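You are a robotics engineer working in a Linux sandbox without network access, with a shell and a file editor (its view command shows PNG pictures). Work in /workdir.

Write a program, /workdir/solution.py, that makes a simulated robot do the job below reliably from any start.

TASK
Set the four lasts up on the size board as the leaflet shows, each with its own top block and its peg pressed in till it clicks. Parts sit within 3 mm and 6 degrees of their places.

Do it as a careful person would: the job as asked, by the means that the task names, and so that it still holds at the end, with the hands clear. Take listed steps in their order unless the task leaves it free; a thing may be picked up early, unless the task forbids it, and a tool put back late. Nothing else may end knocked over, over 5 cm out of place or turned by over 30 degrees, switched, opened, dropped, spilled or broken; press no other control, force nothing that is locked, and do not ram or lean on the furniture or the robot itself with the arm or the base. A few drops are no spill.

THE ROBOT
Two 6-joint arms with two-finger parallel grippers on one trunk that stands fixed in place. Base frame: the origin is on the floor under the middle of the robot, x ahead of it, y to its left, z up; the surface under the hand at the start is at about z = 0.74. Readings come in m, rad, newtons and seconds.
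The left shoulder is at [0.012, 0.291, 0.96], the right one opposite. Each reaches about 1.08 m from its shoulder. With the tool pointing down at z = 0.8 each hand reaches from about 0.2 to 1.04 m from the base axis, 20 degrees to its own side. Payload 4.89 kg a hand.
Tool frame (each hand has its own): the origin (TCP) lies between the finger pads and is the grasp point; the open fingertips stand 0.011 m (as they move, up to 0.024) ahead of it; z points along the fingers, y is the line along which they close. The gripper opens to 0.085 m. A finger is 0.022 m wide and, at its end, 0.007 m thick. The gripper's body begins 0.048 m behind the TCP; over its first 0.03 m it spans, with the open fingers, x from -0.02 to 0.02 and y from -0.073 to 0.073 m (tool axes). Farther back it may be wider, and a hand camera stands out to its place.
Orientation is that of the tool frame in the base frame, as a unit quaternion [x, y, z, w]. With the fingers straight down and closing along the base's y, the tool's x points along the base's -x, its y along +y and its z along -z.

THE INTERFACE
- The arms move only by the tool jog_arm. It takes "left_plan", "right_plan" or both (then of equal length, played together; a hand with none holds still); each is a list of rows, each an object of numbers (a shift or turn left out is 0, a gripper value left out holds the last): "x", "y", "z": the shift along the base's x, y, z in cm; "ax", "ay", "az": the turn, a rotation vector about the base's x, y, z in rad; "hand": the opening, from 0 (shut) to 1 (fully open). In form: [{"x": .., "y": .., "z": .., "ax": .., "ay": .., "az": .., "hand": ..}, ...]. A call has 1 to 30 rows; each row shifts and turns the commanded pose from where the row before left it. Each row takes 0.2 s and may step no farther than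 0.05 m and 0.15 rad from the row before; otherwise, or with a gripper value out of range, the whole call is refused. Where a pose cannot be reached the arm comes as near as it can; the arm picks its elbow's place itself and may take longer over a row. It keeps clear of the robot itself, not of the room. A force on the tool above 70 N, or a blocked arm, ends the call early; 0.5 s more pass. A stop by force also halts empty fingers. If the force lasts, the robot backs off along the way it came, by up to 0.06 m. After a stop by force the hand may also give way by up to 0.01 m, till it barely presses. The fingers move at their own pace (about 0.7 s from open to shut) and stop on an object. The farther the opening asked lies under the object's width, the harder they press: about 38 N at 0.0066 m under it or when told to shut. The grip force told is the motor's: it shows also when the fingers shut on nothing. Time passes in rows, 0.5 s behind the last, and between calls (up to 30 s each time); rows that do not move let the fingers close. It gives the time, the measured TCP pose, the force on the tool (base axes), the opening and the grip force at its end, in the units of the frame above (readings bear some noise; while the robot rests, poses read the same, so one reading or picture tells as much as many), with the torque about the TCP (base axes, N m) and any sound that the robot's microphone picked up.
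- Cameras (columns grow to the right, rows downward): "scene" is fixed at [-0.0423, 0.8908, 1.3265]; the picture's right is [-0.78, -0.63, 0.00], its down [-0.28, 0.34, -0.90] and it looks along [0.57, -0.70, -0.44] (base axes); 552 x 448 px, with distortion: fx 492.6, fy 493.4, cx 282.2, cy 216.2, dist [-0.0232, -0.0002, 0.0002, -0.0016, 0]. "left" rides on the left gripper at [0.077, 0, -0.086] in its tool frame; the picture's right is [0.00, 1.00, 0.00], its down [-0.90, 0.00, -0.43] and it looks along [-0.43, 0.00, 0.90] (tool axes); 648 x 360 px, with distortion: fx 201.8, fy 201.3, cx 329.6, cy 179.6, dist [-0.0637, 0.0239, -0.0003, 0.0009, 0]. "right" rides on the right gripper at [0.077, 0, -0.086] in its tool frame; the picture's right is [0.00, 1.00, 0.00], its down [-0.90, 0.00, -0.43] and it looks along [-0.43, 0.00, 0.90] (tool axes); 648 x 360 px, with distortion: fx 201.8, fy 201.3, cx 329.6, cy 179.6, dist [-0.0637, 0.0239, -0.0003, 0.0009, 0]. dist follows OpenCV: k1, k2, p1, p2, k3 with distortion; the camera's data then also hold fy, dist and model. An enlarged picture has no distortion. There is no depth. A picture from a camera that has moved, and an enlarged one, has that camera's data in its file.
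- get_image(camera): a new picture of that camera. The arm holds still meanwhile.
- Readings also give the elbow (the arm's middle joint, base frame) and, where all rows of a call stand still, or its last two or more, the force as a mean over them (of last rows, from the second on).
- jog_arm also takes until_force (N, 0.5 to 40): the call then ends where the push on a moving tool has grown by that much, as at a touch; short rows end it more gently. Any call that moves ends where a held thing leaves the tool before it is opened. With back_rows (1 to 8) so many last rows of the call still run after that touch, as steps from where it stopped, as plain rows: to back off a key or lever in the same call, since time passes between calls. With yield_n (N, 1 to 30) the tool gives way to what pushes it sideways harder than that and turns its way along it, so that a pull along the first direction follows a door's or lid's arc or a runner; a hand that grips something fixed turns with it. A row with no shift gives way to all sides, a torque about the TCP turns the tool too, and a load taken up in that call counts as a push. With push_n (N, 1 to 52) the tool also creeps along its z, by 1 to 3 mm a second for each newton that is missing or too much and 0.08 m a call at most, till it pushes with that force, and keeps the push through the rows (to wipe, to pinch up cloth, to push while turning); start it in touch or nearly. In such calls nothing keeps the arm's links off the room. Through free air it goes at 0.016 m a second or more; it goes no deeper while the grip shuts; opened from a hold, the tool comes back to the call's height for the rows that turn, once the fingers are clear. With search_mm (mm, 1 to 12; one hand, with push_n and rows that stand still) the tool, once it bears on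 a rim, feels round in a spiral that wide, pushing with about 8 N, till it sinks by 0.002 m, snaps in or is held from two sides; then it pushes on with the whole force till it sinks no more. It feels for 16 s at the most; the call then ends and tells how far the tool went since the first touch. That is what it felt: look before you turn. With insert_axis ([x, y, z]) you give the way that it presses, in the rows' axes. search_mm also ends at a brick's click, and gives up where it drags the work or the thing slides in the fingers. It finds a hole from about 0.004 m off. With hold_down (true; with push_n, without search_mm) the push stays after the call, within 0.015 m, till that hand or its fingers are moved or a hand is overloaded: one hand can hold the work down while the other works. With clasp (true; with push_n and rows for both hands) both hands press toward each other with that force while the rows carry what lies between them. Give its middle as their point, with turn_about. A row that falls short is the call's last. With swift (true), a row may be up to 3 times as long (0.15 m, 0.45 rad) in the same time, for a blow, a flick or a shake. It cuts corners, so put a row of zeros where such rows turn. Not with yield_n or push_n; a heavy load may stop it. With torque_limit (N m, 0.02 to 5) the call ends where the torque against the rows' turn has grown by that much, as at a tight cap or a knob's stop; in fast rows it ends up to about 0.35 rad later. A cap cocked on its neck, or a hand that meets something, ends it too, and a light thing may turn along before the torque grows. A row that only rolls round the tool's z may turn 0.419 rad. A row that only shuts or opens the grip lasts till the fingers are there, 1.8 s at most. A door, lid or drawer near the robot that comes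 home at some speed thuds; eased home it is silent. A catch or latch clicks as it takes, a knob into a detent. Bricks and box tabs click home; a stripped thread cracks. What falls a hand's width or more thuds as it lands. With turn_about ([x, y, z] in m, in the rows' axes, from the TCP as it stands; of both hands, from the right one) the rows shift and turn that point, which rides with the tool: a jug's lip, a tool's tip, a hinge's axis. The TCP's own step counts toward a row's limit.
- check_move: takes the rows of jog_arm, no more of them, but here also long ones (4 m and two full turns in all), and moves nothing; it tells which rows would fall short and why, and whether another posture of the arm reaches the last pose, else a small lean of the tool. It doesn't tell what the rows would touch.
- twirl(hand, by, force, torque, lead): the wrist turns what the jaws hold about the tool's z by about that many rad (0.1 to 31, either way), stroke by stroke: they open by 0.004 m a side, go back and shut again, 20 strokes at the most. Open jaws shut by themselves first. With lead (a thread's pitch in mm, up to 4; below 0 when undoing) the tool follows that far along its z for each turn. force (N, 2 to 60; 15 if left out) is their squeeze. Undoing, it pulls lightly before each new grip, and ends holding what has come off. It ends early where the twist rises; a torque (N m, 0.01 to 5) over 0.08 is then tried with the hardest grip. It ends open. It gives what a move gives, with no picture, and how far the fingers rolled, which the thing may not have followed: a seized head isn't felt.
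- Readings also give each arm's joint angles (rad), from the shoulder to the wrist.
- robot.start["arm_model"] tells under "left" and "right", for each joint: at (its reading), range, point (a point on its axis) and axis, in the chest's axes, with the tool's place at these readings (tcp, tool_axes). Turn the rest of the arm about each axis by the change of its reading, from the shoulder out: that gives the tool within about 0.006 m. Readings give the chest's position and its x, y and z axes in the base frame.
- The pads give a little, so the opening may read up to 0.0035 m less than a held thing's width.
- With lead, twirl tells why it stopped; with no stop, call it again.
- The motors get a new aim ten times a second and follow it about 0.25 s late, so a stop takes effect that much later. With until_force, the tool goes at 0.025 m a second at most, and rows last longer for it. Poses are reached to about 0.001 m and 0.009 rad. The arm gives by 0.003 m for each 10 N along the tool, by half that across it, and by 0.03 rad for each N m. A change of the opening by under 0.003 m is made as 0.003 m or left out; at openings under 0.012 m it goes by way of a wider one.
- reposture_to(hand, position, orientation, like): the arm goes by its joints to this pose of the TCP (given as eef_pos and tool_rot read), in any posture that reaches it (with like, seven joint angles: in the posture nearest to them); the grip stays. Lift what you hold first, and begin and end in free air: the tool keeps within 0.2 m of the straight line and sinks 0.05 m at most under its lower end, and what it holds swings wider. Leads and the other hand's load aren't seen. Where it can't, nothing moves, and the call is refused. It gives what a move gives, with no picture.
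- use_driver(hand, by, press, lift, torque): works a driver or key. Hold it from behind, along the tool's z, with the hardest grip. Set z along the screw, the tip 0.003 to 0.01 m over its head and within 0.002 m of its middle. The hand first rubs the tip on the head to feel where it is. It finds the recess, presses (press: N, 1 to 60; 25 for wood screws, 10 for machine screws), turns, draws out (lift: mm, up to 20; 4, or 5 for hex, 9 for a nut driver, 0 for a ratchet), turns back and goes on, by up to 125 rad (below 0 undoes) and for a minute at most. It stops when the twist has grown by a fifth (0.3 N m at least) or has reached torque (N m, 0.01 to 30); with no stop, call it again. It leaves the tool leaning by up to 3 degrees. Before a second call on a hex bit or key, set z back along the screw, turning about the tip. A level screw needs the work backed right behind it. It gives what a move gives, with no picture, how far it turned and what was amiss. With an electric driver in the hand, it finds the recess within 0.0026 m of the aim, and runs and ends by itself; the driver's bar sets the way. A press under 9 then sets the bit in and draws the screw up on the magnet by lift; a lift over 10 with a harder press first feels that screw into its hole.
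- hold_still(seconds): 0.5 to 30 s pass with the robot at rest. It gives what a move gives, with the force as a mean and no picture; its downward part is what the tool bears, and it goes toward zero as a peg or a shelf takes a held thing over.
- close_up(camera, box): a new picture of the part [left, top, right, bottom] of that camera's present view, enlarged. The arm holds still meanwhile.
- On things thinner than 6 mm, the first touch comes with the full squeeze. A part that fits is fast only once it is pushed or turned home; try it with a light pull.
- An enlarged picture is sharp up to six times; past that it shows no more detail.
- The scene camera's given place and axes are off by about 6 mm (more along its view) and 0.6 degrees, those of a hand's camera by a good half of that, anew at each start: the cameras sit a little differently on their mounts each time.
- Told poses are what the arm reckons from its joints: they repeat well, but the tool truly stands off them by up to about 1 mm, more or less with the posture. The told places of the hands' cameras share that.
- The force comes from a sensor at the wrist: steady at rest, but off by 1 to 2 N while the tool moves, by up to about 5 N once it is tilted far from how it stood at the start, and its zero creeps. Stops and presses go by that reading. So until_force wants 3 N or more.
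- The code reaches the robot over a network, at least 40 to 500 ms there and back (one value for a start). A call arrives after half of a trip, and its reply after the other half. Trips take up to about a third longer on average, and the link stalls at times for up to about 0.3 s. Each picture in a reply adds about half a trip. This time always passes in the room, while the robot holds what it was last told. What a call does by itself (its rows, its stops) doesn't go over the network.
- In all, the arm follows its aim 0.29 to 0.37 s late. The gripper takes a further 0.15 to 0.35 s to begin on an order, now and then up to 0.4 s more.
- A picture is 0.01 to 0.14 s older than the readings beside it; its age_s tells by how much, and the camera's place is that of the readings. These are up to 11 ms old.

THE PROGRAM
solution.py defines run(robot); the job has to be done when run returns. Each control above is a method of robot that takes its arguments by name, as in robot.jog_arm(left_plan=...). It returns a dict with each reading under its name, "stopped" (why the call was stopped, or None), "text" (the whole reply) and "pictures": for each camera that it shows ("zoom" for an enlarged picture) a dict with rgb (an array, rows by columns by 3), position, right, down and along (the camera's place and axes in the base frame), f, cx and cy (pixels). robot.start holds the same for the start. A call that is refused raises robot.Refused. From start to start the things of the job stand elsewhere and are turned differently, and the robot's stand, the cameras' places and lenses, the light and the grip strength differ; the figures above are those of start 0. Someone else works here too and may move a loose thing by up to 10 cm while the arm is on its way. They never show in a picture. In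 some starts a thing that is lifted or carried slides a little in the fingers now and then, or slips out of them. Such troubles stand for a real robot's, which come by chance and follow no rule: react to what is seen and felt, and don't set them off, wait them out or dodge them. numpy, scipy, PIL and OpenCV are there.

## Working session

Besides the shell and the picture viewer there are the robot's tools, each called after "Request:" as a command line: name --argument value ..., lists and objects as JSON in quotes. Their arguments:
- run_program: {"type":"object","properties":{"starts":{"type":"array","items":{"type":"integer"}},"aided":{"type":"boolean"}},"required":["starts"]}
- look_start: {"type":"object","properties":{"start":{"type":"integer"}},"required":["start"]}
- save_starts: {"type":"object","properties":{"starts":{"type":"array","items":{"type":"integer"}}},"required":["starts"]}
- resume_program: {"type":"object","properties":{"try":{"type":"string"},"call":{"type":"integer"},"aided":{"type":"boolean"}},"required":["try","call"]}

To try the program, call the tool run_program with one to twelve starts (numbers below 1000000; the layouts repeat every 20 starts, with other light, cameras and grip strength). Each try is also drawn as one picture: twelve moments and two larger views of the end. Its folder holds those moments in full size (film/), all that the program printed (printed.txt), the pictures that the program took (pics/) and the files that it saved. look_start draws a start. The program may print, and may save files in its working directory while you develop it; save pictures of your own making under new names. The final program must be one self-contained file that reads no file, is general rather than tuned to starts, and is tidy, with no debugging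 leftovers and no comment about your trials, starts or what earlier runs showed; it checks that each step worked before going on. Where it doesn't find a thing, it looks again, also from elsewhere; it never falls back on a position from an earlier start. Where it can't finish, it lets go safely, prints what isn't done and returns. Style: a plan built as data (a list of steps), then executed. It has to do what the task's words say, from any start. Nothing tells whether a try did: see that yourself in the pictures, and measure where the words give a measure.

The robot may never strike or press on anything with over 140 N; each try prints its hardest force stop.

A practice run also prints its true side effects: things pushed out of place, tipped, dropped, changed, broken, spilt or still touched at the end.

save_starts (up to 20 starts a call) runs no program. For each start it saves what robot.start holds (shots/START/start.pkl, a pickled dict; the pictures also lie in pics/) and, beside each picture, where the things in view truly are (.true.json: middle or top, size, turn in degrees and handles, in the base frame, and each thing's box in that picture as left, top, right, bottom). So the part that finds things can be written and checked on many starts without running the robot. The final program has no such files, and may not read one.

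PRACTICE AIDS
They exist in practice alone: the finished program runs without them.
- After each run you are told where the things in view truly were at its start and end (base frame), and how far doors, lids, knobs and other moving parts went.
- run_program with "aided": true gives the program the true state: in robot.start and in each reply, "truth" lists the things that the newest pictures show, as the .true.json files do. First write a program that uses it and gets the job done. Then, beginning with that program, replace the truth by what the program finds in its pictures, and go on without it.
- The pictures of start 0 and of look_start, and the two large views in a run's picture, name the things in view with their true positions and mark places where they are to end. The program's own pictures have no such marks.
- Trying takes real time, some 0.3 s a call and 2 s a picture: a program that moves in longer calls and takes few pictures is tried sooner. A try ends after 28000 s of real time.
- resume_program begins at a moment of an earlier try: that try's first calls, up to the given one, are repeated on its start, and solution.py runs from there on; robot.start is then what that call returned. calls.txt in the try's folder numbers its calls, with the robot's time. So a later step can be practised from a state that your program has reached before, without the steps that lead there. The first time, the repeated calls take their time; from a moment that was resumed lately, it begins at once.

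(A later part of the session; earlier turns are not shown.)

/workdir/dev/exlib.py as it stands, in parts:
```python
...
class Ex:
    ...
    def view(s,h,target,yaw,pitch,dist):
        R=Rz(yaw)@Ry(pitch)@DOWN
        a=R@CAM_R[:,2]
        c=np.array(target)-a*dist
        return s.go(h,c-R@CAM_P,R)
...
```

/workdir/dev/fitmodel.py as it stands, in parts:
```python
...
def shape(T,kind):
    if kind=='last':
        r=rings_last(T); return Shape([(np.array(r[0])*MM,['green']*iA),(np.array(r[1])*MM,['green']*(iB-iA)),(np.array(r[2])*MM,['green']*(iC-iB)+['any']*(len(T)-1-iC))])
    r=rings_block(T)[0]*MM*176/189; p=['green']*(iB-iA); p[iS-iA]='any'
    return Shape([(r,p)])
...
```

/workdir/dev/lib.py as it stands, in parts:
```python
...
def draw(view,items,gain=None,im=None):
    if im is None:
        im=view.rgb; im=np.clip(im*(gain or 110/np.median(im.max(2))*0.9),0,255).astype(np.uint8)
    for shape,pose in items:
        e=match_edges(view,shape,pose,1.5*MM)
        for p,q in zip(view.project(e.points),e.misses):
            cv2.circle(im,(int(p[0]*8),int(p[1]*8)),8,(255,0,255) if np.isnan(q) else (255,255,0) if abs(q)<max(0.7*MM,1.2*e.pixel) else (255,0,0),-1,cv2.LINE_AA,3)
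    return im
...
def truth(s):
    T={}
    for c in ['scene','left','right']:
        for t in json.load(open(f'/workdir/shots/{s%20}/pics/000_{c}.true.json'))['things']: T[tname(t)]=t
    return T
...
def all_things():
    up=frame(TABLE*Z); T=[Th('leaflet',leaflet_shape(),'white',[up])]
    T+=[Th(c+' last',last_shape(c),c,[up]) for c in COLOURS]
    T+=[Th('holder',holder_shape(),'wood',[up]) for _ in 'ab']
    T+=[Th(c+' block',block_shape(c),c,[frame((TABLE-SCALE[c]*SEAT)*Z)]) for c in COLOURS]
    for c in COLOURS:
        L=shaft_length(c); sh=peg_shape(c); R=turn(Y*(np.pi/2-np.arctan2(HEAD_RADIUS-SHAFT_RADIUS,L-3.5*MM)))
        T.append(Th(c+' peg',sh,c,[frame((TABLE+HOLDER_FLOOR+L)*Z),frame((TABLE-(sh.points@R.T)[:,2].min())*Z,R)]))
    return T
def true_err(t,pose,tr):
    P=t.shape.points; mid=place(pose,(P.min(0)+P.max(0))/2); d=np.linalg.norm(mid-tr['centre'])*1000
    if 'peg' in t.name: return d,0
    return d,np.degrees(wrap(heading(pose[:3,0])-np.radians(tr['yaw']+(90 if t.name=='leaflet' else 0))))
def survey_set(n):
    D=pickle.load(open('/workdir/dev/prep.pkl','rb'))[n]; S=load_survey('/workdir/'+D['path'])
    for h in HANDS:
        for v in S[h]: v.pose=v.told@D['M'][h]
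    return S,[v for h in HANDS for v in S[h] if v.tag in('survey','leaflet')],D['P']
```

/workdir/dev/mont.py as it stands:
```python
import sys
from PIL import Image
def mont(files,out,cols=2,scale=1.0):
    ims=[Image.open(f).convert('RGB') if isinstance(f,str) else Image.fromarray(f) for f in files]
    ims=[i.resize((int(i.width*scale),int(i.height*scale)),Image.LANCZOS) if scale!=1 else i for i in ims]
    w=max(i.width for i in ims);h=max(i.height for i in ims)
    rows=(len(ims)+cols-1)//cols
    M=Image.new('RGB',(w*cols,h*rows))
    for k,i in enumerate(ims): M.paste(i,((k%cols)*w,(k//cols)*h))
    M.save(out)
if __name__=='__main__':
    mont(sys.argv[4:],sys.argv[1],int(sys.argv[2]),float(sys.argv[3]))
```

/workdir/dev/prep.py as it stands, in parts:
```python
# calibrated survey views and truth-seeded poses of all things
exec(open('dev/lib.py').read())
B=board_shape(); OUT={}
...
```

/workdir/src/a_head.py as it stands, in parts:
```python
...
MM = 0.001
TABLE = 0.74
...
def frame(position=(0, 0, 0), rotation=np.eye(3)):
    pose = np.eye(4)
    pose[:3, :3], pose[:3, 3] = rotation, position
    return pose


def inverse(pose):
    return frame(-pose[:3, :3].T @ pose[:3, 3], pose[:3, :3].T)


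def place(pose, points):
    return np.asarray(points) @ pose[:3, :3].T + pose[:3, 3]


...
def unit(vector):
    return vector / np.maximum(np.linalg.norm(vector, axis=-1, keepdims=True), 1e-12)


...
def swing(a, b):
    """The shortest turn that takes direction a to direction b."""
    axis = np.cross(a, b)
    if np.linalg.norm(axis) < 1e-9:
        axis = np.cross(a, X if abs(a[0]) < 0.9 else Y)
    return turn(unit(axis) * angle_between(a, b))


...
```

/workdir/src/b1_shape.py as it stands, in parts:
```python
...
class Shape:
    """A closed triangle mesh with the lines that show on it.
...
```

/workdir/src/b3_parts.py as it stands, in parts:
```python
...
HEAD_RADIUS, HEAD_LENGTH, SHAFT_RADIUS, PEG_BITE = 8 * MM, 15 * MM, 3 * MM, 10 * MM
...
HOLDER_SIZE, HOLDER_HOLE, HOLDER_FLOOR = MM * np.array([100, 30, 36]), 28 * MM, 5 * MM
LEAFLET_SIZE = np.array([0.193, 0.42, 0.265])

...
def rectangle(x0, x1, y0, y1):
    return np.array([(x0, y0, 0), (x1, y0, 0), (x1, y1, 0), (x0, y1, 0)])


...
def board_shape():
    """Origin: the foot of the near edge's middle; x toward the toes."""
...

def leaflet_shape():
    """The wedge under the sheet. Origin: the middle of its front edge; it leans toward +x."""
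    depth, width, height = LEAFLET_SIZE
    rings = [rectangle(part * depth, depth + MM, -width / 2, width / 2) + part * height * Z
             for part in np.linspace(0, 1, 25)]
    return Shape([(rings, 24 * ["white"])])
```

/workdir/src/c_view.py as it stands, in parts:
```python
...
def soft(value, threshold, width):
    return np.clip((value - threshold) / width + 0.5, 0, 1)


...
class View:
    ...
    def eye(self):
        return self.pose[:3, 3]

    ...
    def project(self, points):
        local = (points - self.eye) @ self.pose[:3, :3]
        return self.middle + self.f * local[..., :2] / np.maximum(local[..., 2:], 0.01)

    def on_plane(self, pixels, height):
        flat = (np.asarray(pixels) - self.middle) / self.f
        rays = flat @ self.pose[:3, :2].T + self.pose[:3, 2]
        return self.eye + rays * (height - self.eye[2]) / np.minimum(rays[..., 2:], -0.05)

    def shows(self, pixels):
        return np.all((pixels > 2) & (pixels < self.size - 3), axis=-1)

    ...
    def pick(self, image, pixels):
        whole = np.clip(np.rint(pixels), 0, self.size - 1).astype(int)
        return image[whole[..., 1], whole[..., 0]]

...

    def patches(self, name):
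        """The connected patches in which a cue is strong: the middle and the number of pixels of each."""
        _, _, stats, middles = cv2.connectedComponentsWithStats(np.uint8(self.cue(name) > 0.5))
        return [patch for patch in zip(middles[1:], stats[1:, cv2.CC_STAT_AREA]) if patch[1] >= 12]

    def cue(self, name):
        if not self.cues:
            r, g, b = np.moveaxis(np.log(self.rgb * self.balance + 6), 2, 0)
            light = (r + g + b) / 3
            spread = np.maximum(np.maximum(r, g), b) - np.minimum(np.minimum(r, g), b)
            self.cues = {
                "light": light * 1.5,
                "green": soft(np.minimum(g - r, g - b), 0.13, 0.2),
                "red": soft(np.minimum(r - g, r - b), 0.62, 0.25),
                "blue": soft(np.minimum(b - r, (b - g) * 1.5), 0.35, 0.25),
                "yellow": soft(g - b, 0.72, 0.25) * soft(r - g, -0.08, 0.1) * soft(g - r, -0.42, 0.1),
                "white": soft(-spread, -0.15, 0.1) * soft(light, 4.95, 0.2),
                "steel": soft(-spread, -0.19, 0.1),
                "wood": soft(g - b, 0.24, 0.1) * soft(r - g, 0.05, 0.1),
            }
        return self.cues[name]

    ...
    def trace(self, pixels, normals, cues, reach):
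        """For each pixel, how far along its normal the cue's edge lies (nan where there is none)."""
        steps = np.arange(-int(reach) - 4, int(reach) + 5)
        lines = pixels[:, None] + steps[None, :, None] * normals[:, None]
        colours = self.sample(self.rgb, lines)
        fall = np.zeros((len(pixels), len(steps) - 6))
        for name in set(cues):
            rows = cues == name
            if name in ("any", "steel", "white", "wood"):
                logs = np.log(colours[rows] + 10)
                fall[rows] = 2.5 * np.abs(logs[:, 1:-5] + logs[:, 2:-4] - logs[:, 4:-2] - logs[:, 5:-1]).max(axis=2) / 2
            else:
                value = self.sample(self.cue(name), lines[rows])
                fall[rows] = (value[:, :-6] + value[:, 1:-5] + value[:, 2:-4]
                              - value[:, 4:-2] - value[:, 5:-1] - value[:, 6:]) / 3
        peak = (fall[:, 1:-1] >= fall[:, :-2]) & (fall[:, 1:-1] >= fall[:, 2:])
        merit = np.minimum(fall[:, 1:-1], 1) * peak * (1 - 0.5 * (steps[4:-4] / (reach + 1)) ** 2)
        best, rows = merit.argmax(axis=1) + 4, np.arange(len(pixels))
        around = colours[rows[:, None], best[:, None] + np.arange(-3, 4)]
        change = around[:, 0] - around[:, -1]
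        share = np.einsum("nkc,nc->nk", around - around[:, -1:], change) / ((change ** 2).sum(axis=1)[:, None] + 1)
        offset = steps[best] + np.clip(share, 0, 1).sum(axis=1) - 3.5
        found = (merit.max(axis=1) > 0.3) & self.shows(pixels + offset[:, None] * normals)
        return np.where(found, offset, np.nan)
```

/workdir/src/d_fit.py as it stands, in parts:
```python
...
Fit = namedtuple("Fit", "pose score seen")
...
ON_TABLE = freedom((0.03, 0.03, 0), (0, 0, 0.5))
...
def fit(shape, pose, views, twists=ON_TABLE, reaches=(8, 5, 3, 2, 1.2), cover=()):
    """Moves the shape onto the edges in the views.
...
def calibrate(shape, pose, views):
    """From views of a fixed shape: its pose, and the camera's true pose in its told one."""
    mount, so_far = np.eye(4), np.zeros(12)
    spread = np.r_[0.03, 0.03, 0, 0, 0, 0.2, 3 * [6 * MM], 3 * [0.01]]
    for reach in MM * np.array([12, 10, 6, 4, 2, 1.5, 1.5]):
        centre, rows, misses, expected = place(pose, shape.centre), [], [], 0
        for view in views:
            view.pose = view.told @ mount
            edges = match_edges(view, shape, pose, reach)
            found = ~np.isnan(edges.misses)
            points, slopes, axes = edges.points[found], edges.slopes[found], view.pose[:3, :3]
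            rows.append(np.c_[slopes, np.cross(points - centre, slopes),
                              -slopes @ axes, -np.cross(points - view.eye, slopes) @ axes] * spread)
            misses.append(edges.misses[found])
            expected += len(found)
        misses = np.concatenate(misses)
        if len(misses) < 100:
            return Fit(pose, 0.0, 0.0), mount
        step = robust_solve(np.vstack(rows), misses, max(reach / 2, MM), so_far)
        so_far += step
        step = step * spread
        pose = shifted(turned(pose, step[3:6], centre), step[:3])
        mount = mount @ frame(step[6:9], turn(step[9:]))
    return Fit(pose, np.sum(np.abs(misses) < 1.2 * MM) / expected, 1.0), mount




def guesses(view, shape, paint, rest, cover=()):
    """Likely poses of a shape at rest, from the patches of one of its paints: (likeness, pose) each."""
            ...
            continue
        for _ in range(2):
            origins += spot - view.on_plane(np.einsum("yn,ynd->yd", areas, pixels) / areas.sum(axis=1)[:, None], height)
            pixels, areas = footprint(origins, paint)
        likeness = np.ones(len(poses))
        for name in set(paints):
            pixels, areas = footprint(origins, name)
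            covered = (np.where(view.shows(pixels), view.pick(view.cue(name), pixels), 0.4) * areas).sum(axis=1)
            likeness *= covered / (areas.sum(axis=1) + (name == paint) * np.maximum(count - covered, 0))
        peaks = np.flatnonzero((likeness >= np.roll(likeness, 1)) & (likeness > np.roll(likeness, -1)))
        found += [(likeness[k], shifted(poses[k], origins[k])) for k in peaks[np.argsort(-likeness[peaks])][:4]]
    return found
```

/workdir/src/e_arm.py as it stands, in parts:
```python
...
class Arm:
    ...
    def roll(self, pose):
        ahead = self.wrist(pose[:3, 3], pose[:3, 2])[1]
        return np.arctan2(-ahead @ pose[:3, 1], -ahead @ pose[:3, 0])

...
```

View /workdir/pics/a.png

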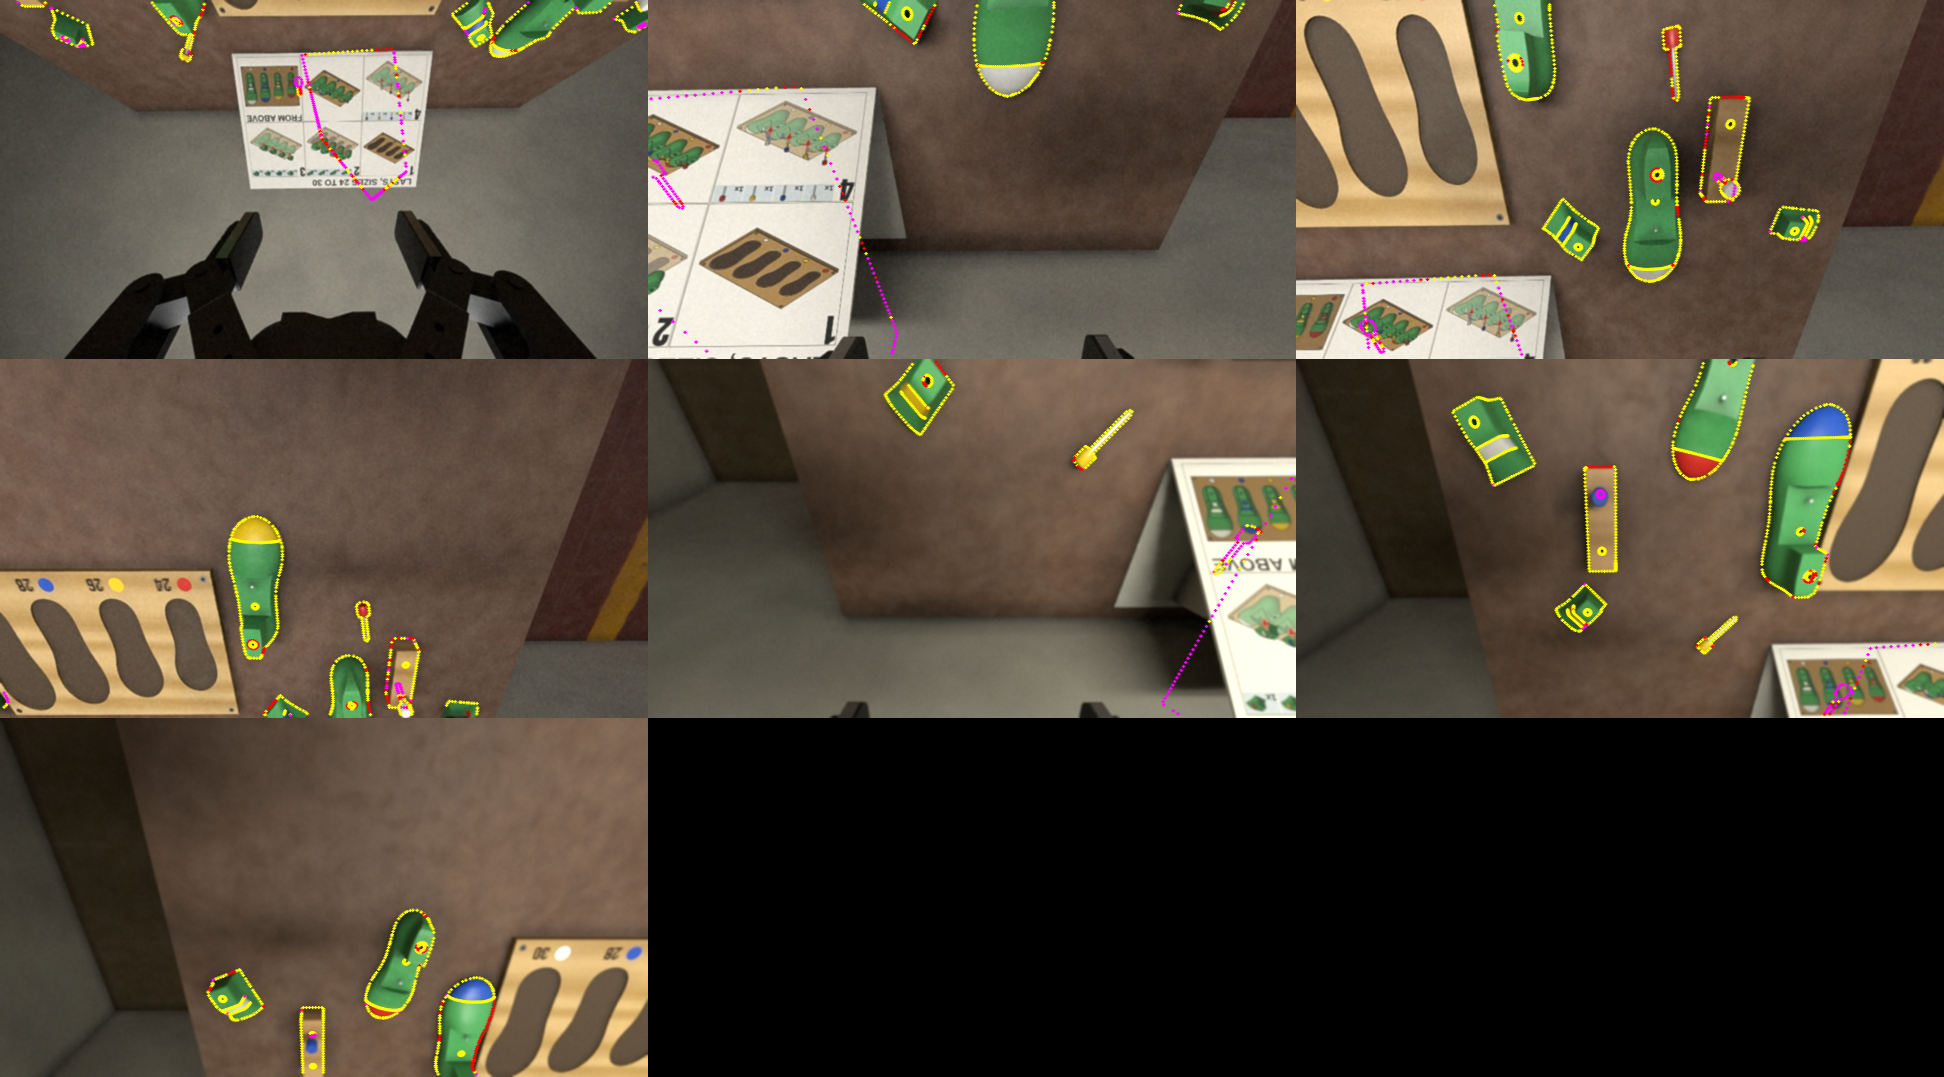

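```bash
cd /workdir && sed -i "s/P\[:2,3\]/P['left'][:2,3]/" /tmp/lf.py && python3 /tmp/lf.py
```

```text
Traceback (most recent call last):
  File "/tmp/lf.py", line 12, in <module>
    print(n,P['left'][:2,3],*best)
            ~^^^^^^^^
KeyError: 'left'
```

```bash
cd /workdir && sed -i "s/P\['left'\]\[:2,3\]/list(P)[:2]/" /tmp/lf.py && python3 /tmp/lf.py
```

```text
20 ['board', 'leaflet'] 0.13:0.69 0.14:0.88 0.15:0.86 0.16:0.76 0.17:0.65 0.18:0.57 0.19:0.58
24 ['board', 'leaflet'] 0.13:0.70 0.14:0.89 0.15:0.88 0.16:0.70 0.17:0.64 0.18:0.59 0.19:0.58
27 ['board', 'leaflet'] 0.13:0.65 0.14:0.81 0.15:0.85 0.16:0.63 0.17:0.56 0.18:0.54 0.19:0.51
32 ['board', 'leaflet'] 0.13:0.65 0.14:0.79 0.15:0.79 0.16:0.61 0.17:0.50 0.18:0.51 0.19:0.46
```

View /workdir/pics/a.png

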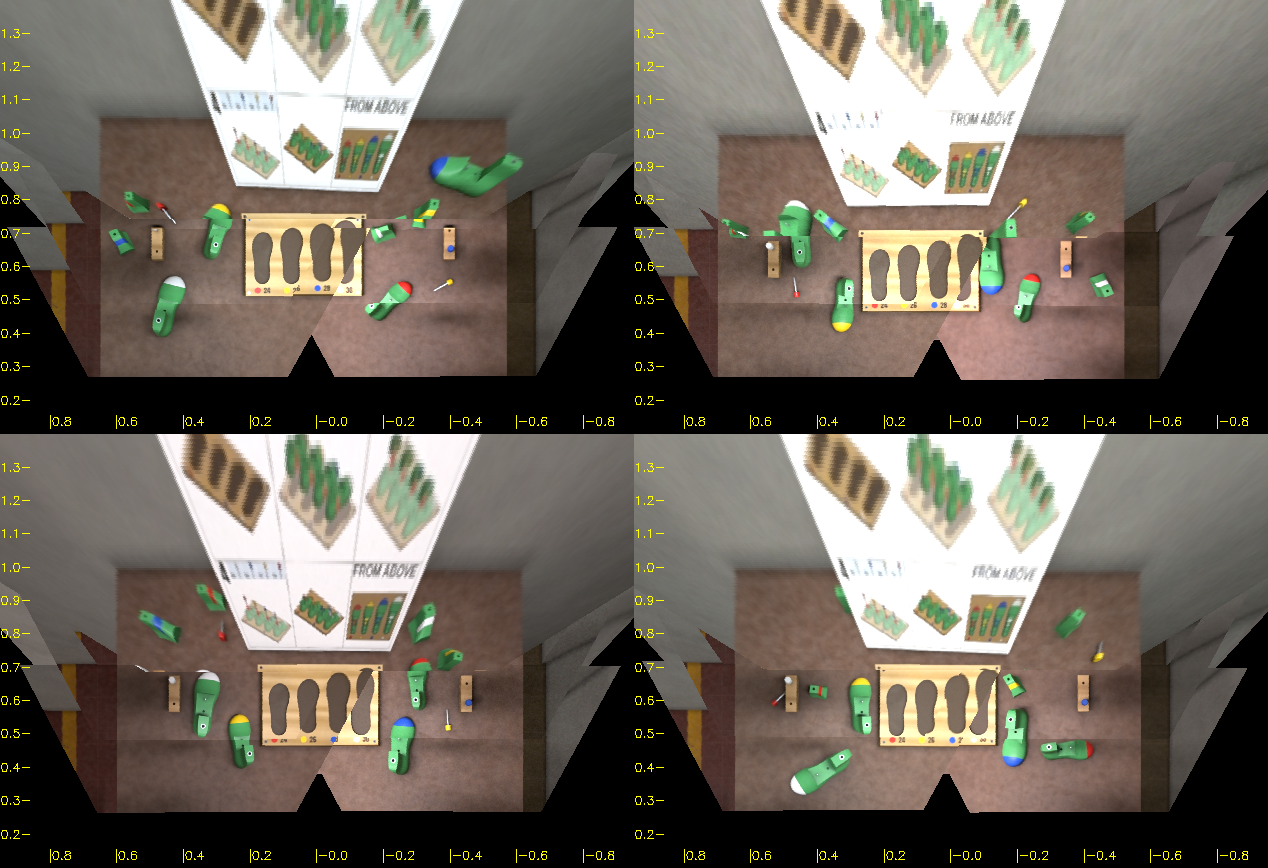

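```bash
cd /workdir && python3 - <<'E'
import re
p='src/b3_parts.py'; s=open(p).read()
i=s.index('def leaflet_shape')
s=s[:i]+'''def leaflet_shape():
    """Origin: the middle of its front edge; the sheet leans toward +x."""
    depth, width, height = LEAFLET_SIZE
    rings = [rectangle(part * LEAFLET_RIDGE, depth + part * (LEAFLET_RIDGE + MM - depth), -width / 2, width / 2)
             + part * height * Z for part in np.linspace(0, 1, 25)]
    return Shape([(rings, 24 * ["white"])])


'''
open(p,'w').write(s)
p='src/b2_table.py'; s=open(p).read()
s=s.replace("LEAFLET_SIZE = np.array([0.193, 0.42, 0.265])","LEAFLET_SIZE, LEAFLET_RIDGE = np.array([0.193, 0.42, 0.265]), 0.145\nTABLE_LOW, TABLE_HIGH = np.array([-0.2, -0.61]), np.array([0.53, 0.61])    # in the board's frame; a wall at +x")
open(p,'w').write(s)
E
cat > /tmp/bp.py <<'E'
exec(open('dev/lib.py').read())
ims=[]
for n,c in ((24,'blue'),(28,'blue'),(34,'blue'),(38,'white')):
    S,V,P=survey_set(n); tr=truth(n)[c+' peg']; top=np.array(tr['centre'])+[0,0,0.026]
    for v in V:
        px=v.project(top)
        if v.shows(px) and v.depth(top)>0 and v.tag=='survey':
            x,y=px.astype(int); crop=lambda im: cv2.resize(cv2.getRectSubPix(np.float32(im),(50,50),(int(x),int(y))),(200,200),interpolation=cv2.INTER_NEAREST)
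            ims.append(np.uint8(np.clip(np.hstack([crop(v.rgb*v.balance),np.repeat(crop(v.cue(c))[...,None]*255,3,2)]),0,255)))
            print(n,np.log(v.pick(v.rgb*v.balance,px)+6),[(m.round(),k) for m,k in v.patches(c) if np.linalg.norm(m-px)<20])
mont(ims,'pics/a.png',4)
E
python3 /tmp/bp.py
```

```text
24 [4.4158 4.6741 5.3404] [(array([303., 138.]), np.int32(236))]
24 [4.1982 4.7061 5.4913] [(array([311., 328.]), np.int32(129))]
28 [3.975  4.5362 5.283 ] [(array([264., 235.]), np.int32(207))]
34 [3.7643 4.1808 4.8867] [(array([247., 127.]), np.int32(281))]
34 [3.8804 4.4331 5.2058] [(array([271., 316.]), np.int32(144))]
38 [5.0494 5.0726 5.0904] [(array([406., 194.]), np.int32(159))]
```

View /workdir/pics/a.png

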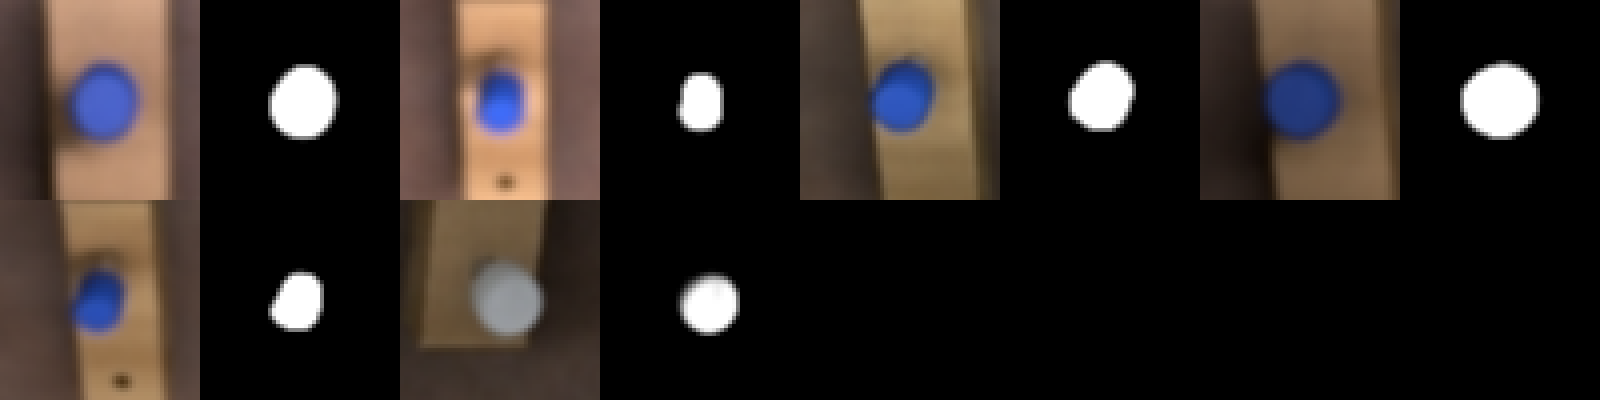

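```bash
cd /workdir && python3 - <<'E'
p='src/d_fit.py'; s=open(p).read()
s=s.replace('''    return Fit(pose, np.sum(np.abs(misses) < 1.2 * MM) / expected, 1.0), mount




''','''    return Fit(pose, np.sum(np.abs(misses) < 1.2 * MM) / expected, 1.0), mount


''')
s=s.replace("likeness *= covered / (areas.sum(axis=1) + (name == paint) * np.maximum(count - covered, 0))","likeness *= 0.1 + covered / (areas.sum(axis=1) + (name == paint) * np.maximum(count - covered, 0))")
s=s.replace("peaks = np.flatnonzero((likeness >= np.roll(likeness, 1)) & (likeness > np.roll(likeness, -1)))","peaks = np.flatnonzero(likeness >= np.maximum(np.roll(likeness, 1), np.roll(likeness, -1)))")
s=s.rstrip('\n')+'\n\n\n'
open(p,'w').write(s)
p='src/c_view.py'; s=open(p).read()
old=s[s.index('    def patches'):s.index('    def cue(')]
new='''    def patches(self, name):
        """The connected patches in which a cue is strong: the middle and the number of pixels of each."""
        masks = [np.uint8(self.cue(name) > 0.5)]
        if name == "white":    # a white head and its bright shaft run together; opening parts them
            size = int(1.2 * HEAD_RADIUS * self.f / np.linalg.norm(self.on_plane(self.size / 2, TABLE) - self.eye)) | 1
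            masks.append(cv2.morphologyEx(masks[0], cv2.MORPH_OPEN, cv2.getStructuringElement(cv2.MORPH_ELLIPSE, (size, size))))
        found = []
        for mask in masks:
            _, _, stats, middles = cv2.connectedComponentsWithStats(mask)
            found += [(middle, count) for middle, count in zip(middles[1:], stats[1:, cv2.CC_STAT_AREA])
                      if count >= 12 and not any(np.linalg.norm(middle - other) < 2 for other, _ in found)]
        return found

'''
s=s.replace(old,new).replace('soft(light, 4.95, 0.2)','soft(light, 4.88, 0.2)')
open(p,'w').write(s)
E
cat > src/f_things.py <<'E'
# ---------------------------------------------------------------- the things on the table

SURE, FAIR = 0.65, 0.5    # scores of a fit


def lying(shape, down):
    """The pose in which the shape rests on z = 0, with the given side of it as near down as it will stay."""
    facets = ConvexHull(shape.points).equations
    facets = facets[facets[:, :3] @ unit(np.array(down, float)) > 0.8]
    facet = facets[np.argmax(facets[:, :3] @ shape.centre + facets[:, 3])]
    return frame(-facet[3] * Z, swing(facet[:3], -Z))


class Thing:
    """Something on the table, and where it is believed to be (pose; None while that is unknown).

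    paint: the colour by which it is spotted. rests: the ways it stands on z = 0 as a rule; falls: other ways.
    """

    def __init__(self, name, shape, paint, rests=(np.eye(4),), falls=()):
        self.name, self.shape, self.paint, self.rests, self.falls = name, shape, paint, list(rests), list(falls)
        self.pose = None

    @property
    def points(self):
        return place(self.pose, self.shape.points)

    @property
    def centre(self):
        return place(self.pose, self.shape.centre)

    def gap(self, pose, other):
        """How far apart two poses of it are, at the worst point."""
        return np.linalg.norm(place(pose, self.shape.points) - place(other, self.shape.points), axis=1).max()

    def refit(self, pose, views, cover, twists=ON_TABLE):
        """The best fit near a pose, in those of the views that show it."""
        points = place(pose, self.shape.skin[::10])
        views = [view for view in views if view.shows(view.project(points)).mean() > 0.2]
        if not views:
            return Fit(pose, 0.0, 0.0)
        return fit(self.shape, pose, views, twists, np.geomspace(max(self.shape.radius / MM / 6, 5), 1.5, 6), cover)

    def search(self, views, cover, rests, allowed):
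        """The best fit anywhere in the views; allowed tells which poses can be."""
        seeds = [seed for view in views for rest in rests for seed in guesses(view, self.shape, self.paint, rest, cover)]
        tried, best = [], Fit(None, 0.0, 0.0)
        for _, pose in sorted(seeds, key=lambda seed: -seed[0]):
            if len(tried) >= 6 + 4 * len(rests) or best.score > 0.85:
                break
            if allowed(pose) and all(self.gap(pose, other) > self.shape.radius / 4 for other in tried):
                tried.append(pose)
                found = self.refit(pose, views, cover)
                if found.score > best.score and found.seen > 0.35:
                    best = found
        return best


E
cat > dev/det.py <<'E'
exec(open('dev/lib.py').read())
for n in (map(int,sys.argv[1:])):
    S,V,P=survey_set(n); TR=truth(n); o=[]; known=[]; t1=time.time(); board=P['board']
    b=Thing('board',board_shape(),'wood'); b.pose=board; known=[b]
    for th in all_things():
        t=Thing(th.name,th.shape,th.paint,th.rests)
        def allowed(p):
            c=place(p,t.shape.centre); l=place(inverse(board),c)[:2]
            return np.all(l>TABLE_LOW-0.1)&np.all(l<TABLE_HIGH) and not any(k.name==t.name and np.linalg.norm(k.centre-c)<0.05 for k in known)
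        f=t.search([v for v in V if (v.tag=='leaflet')==(t.name=='leaflet')],known,t.rests,allowed)
        if f.pose is None: o.append(t.name+' NONE'); continue
        t.pose=f.pose; known.append(t)
        e=true_err(t,f.pose,TR[t.name]) if t.name in TR else (0,0)
        o.append('%s %d'%(t.name[0]+t.name.split()[-1][0].upper(),f.score*100)+(' ERR%.0f,%.0f'%e if e[0]>3.5 or abs(e[1])>2 else '')+(' seen%.1f'%f.seen if f.seen<0.5 else ''))
    print(n,'%.1fs'%(time.time()-t1),' '.join(o),flush=True)
    if len(sys.argv)==2: mont([draw(v,[(t.shape,t.pose) for t in known if v.depth(t.pose[:3,3])>0]) for v in V],'pics/a.png',3)
E
(python3 dev/det.py 20 21 22 23 24 25 26 27 28 29 > /tmp/d1.txt 2>&1 & python3 dev/det.py 30 31 32 33 34 35 36 37 38 39 > /tmp/d2.txt 2>&1; wait); cat /tmp/d1.txt /tmp/d2.txt
```

```text
Traceback (most recent call last):
  File "/workdir/dev/det.py", line 5, in <module>
    for th in all_things():
              ~~~~~~~~~~^^
  File "<string>", line 55, in all_things
  File "/workdir/src/b3_parts.py", line 106, in leaflet_shape
    rings = [rectangle(part * LEAFLET_RIDGE, depth + part * (LEAFLET_RIDGE + MM - depth), -width / 2, width / 2)
                              ^^^^^^^^^^^^^
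NameError: name 'LEAFLET_RIDGE' is not defined. Did you mean: 'LEAFLET_SIZE'?
Traceback (most recent call last):
  File "/workdir/dev/det.py", line 5, in <module>
    for th in all_things():
              ~~~~~~~~~~^^
  File "<string>", line 55, in all_things
  File "/workdir/src/b3_parts.py", line 106, in leaflet_shape
    rings = [rectangle(part * LEAFLET_RIDGE, depth + part * (LEAFLET_RIDGE + MM - depth), -width / 2, width / 2)
                              ^^^^^^^^^^^^^
NameError: name 'LEAFLET_RIDGE' is not defined. Did you mean: 'LEAFLET_SIZE'?
```

```bash
cd /workdir && python3 - <<'E'
p='src/b3_parts.py'; s=open(p).read()
s=s.replace("LEAFLET_SIZE = np.array([0.193, 0.42, 0.265])","LEAFLET_SIZE, LEAFLET_RIDGE = np.array([0.193, 0.42, 0.265]), 0.145\nTABLE_LOW, TABLE_HIGH = np.array([-0.2, -0.61]), np.array([0.53, 0.61])    # in the board's frame; a wall at +x")
open(p,'w').write(s)
E
(python3 dev/det.py 20 21 22 23 24 25 26 27 28 29 > /tmp/d1.txt 2>&1 & python3 dev/det.py 30 31 32 33 34 35 36 37 38 39 > /tmp/d2.txt 2>&1; wait); cat /tmp/d1.txt /tmp/d2.txt
```

```text
20 5.5s lL 93 ERR5,-0 wL 96 bL 94 yL 91 rL 95 hH 85 hH 69 wB 92 bB 96 yB 92 rB 95 wP 76 bP 89 yP 82 rP 95
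21 5.0s lL 89 ERR5,-0 wL 92 bL 95 yL 84 rL 89 hH 74 hH 74 wB 94 bB 94 yB 92 rB 95 wP 73 bP 93 yP 90 rP 93
22 6.7s leaflet NONE wL 93 bL 82 yL 93 rL 89 hH 67 hH 65 wB 93 bB 91 yB 93 rB 82 wP 92 bP 93 yP 78 rP 97
23 6.9s leaflet NONE wL 92 bL 83 yL 92 rL 91 hH 83 hH 64 wB 91 bB 96 yB 96 rB 92 wP 86 bP 92 yP 77 rP 82
24 5.7s leaflet NONE wL 91 bL 80 yL 92 rL 94 hH 87 hH 72 wB 96 bB 94 yB 95 rB 94 wP 95 bP 90 yP 94 rP 100
25 5.9s leaflet NONE wL 91 bL 95 yL 79 rL 91 hH 76 hH 60 wB 96 bB 82 yB 96 rB 94 wP 89 bP 95 yP 94 rP 85
26 4.2s lL 94 ERR4,0 wL 94 bL 93 yL 92 rL 93 hH 63 hH 62 wB 95 bB 92 yB 98 rB 93 wP 100 bP 91 yP 100 rP 85
27 4.7s lL 95 ERR4,-1 wL 93 bL 95 yL 94 rL 92 hH 69 hH 53 wB 89 bB 91 yB 99 rB 88 wP 92 bP 95 yP 97 rP 100
28 5.4s leaflet NONE wL 96 bL 94 yL 92 rL 94 hH 70 hH 70 wB 92 bB 92 yB 96 rB 61 wP 81 bP 95 yP 94 rP 93
29 4.5s lL 94 wL 95 bL 93 yL 87 rL 87 hH 72 hH 65 wB 95 bB 97 yB 93 rB 94 wP 90 bP 92 yP 87 rP 85
30 5.0s leaflet NONE wL 90 bL 94 yL 93 rL 90 hH 83 hH 73 wB 86 bB 93 yB 91 rB 97 wP 92 bP 100 yP 86 rP 100
31 5.4s lL 90 ERR4,-1 wL 89 bL 89 yL 87 rL 81 hH 76 hH 58 wB 88 bB 95 yB 96 rB 84 ERR2,-2 wP 85 bP 91 yP 80 rP 95
32 4.7s leaflet NONE wL 92 bL 91 yL 86 rL 94 hH 64 hH 61 wB 97 bB 86 yB 89 rB 95 wP 83 bP 97 yP 100 rP 90
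33 4.6s lL 92 wL 85 bL 92 yL 86 rL 85 hH 90 hH 72 wB 89 bB 76 ERR2,2 yB 92 rB 95 wP 92 bP 86 yP 94 rP 97
34 3.9s lL 91 ERR4,-1 wL 94 bL 94 yL 90 rL 88 hH 71 hH 60 wB 96 bB 96 yB 95 rB 92 wP 86 bP 91 yP 100 rP 98
35 4.5s lL 84 wL 95 bL 93 yL 92 rL 91 hH 88 hH 66 wB 95 bB 97 yB 95 rB 94 wP 94 bP 100 yP 94 rP 98
36 5.0s lL 89 ERR5,-0 wL 89 bL 92 yL 91 rL 91 hH 67 hH 62 wB 92 bB 96 yB 97 rB 91 wP 84 bP 93 yP 98 rP 82
37 4.5s lL 95 ERR4,-0 wL 89 bL 91 yL 89 rL 92 hH 64 hH 58 wB 96 bB 89 yB 90 rB 92 wP 90 bP 93 yP 94 rP 100
38 4.5s lL 97 wL 93 bL 93 yL 91 rL 94 hH 79 hH 63 wB 96 bB 98 yB 94 rB 92 wP 86 bP 88 yP 100 rP 97
39 5.2s leaflet NONE wL 93 bL 91 yL 93 rL 81 hH 85 hH 72 wB 95 bB 93 yB 90 rB 92 wP 84 bP 87 yP 71 rP 97
```

```bash
cd /workdir && python3 - <<'E'
p='src/c_view.py'; s=open(p).read()
s=s.replace('''                "steel": soft''','''                "paper": soft(-spread, -0.19, 0.1) * soft(light, np.percentile(light[::4, ::4], 96) - 0.28, 0.1),
                "steel": soft''').replace('("any", "steel", "white", "wood")','("any", "paper", "steel", "white", "wood")')
open(p,'w').write(s)
p='src/b3_parts.py'; s=open(p).read()
s=s.replace('24 * ["white"]','24 * ["paper"]'); open(p,'w').write(s)
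p='dev/lib.py'; s=open(p).read()
s=s.replace("leaflet_shape(),'white'","leaflet_shape(),'paper'"); open(p,'w').write(s)
E
(python3 dev/det.py 20 21 22 23 24 25 26 27 28 29 > /tmp/d1.txt 2>&1 & python3 dev/det.py 30 31 32 33 34 35 36 37 38 39 > /tmp/d2.txt 2>&1; wait); cat /tmp/d1.txt /tmp/d2.txt | cut -c1-26 | paste - - - -
```

```text
20 4.8s lL 93 ERR5,-0 wL 9	21 4.2s lL 89 ERR5,-0 wL 9	22 4.7s lL 100 ERR4,-0 wL 	23 4.6s lL 89 ERR6,-0 wL 9
24 4.2s lL 97 ERR5,0 wL 91	25 5.0s lL 97 wL 91 bL 95 	26 4.3s lL 94 ERR4,0 wL 94	27 4.7s lL 95 ERR4,-1 wL 9
28 5.0s lL 100 wL 96 bL 94	29 4.7s lL 94 wL 95 bL 93 	30 4.3s lL 82 ERR7,0 wL 90	31 5.5s lL 90 ERR4,-1 wL 8
32 4.2s lL 93 ERR4,-1 wL 9	33 4.2s lL 92 wL 85 bL 92 	34 3.8s lL 91 ERR4,-1 wL 9	35 4.2s lL 85 wL 95 bL 93 
36 5.1s lL 89 ERR5,-0 wL 8	37 4.4s lL 95 ERR4,-0 wL 8	38 4.4s lL 97 wL 93 bL 93 	39 5.3s lL 98 ERR4,-0 wL 9
```

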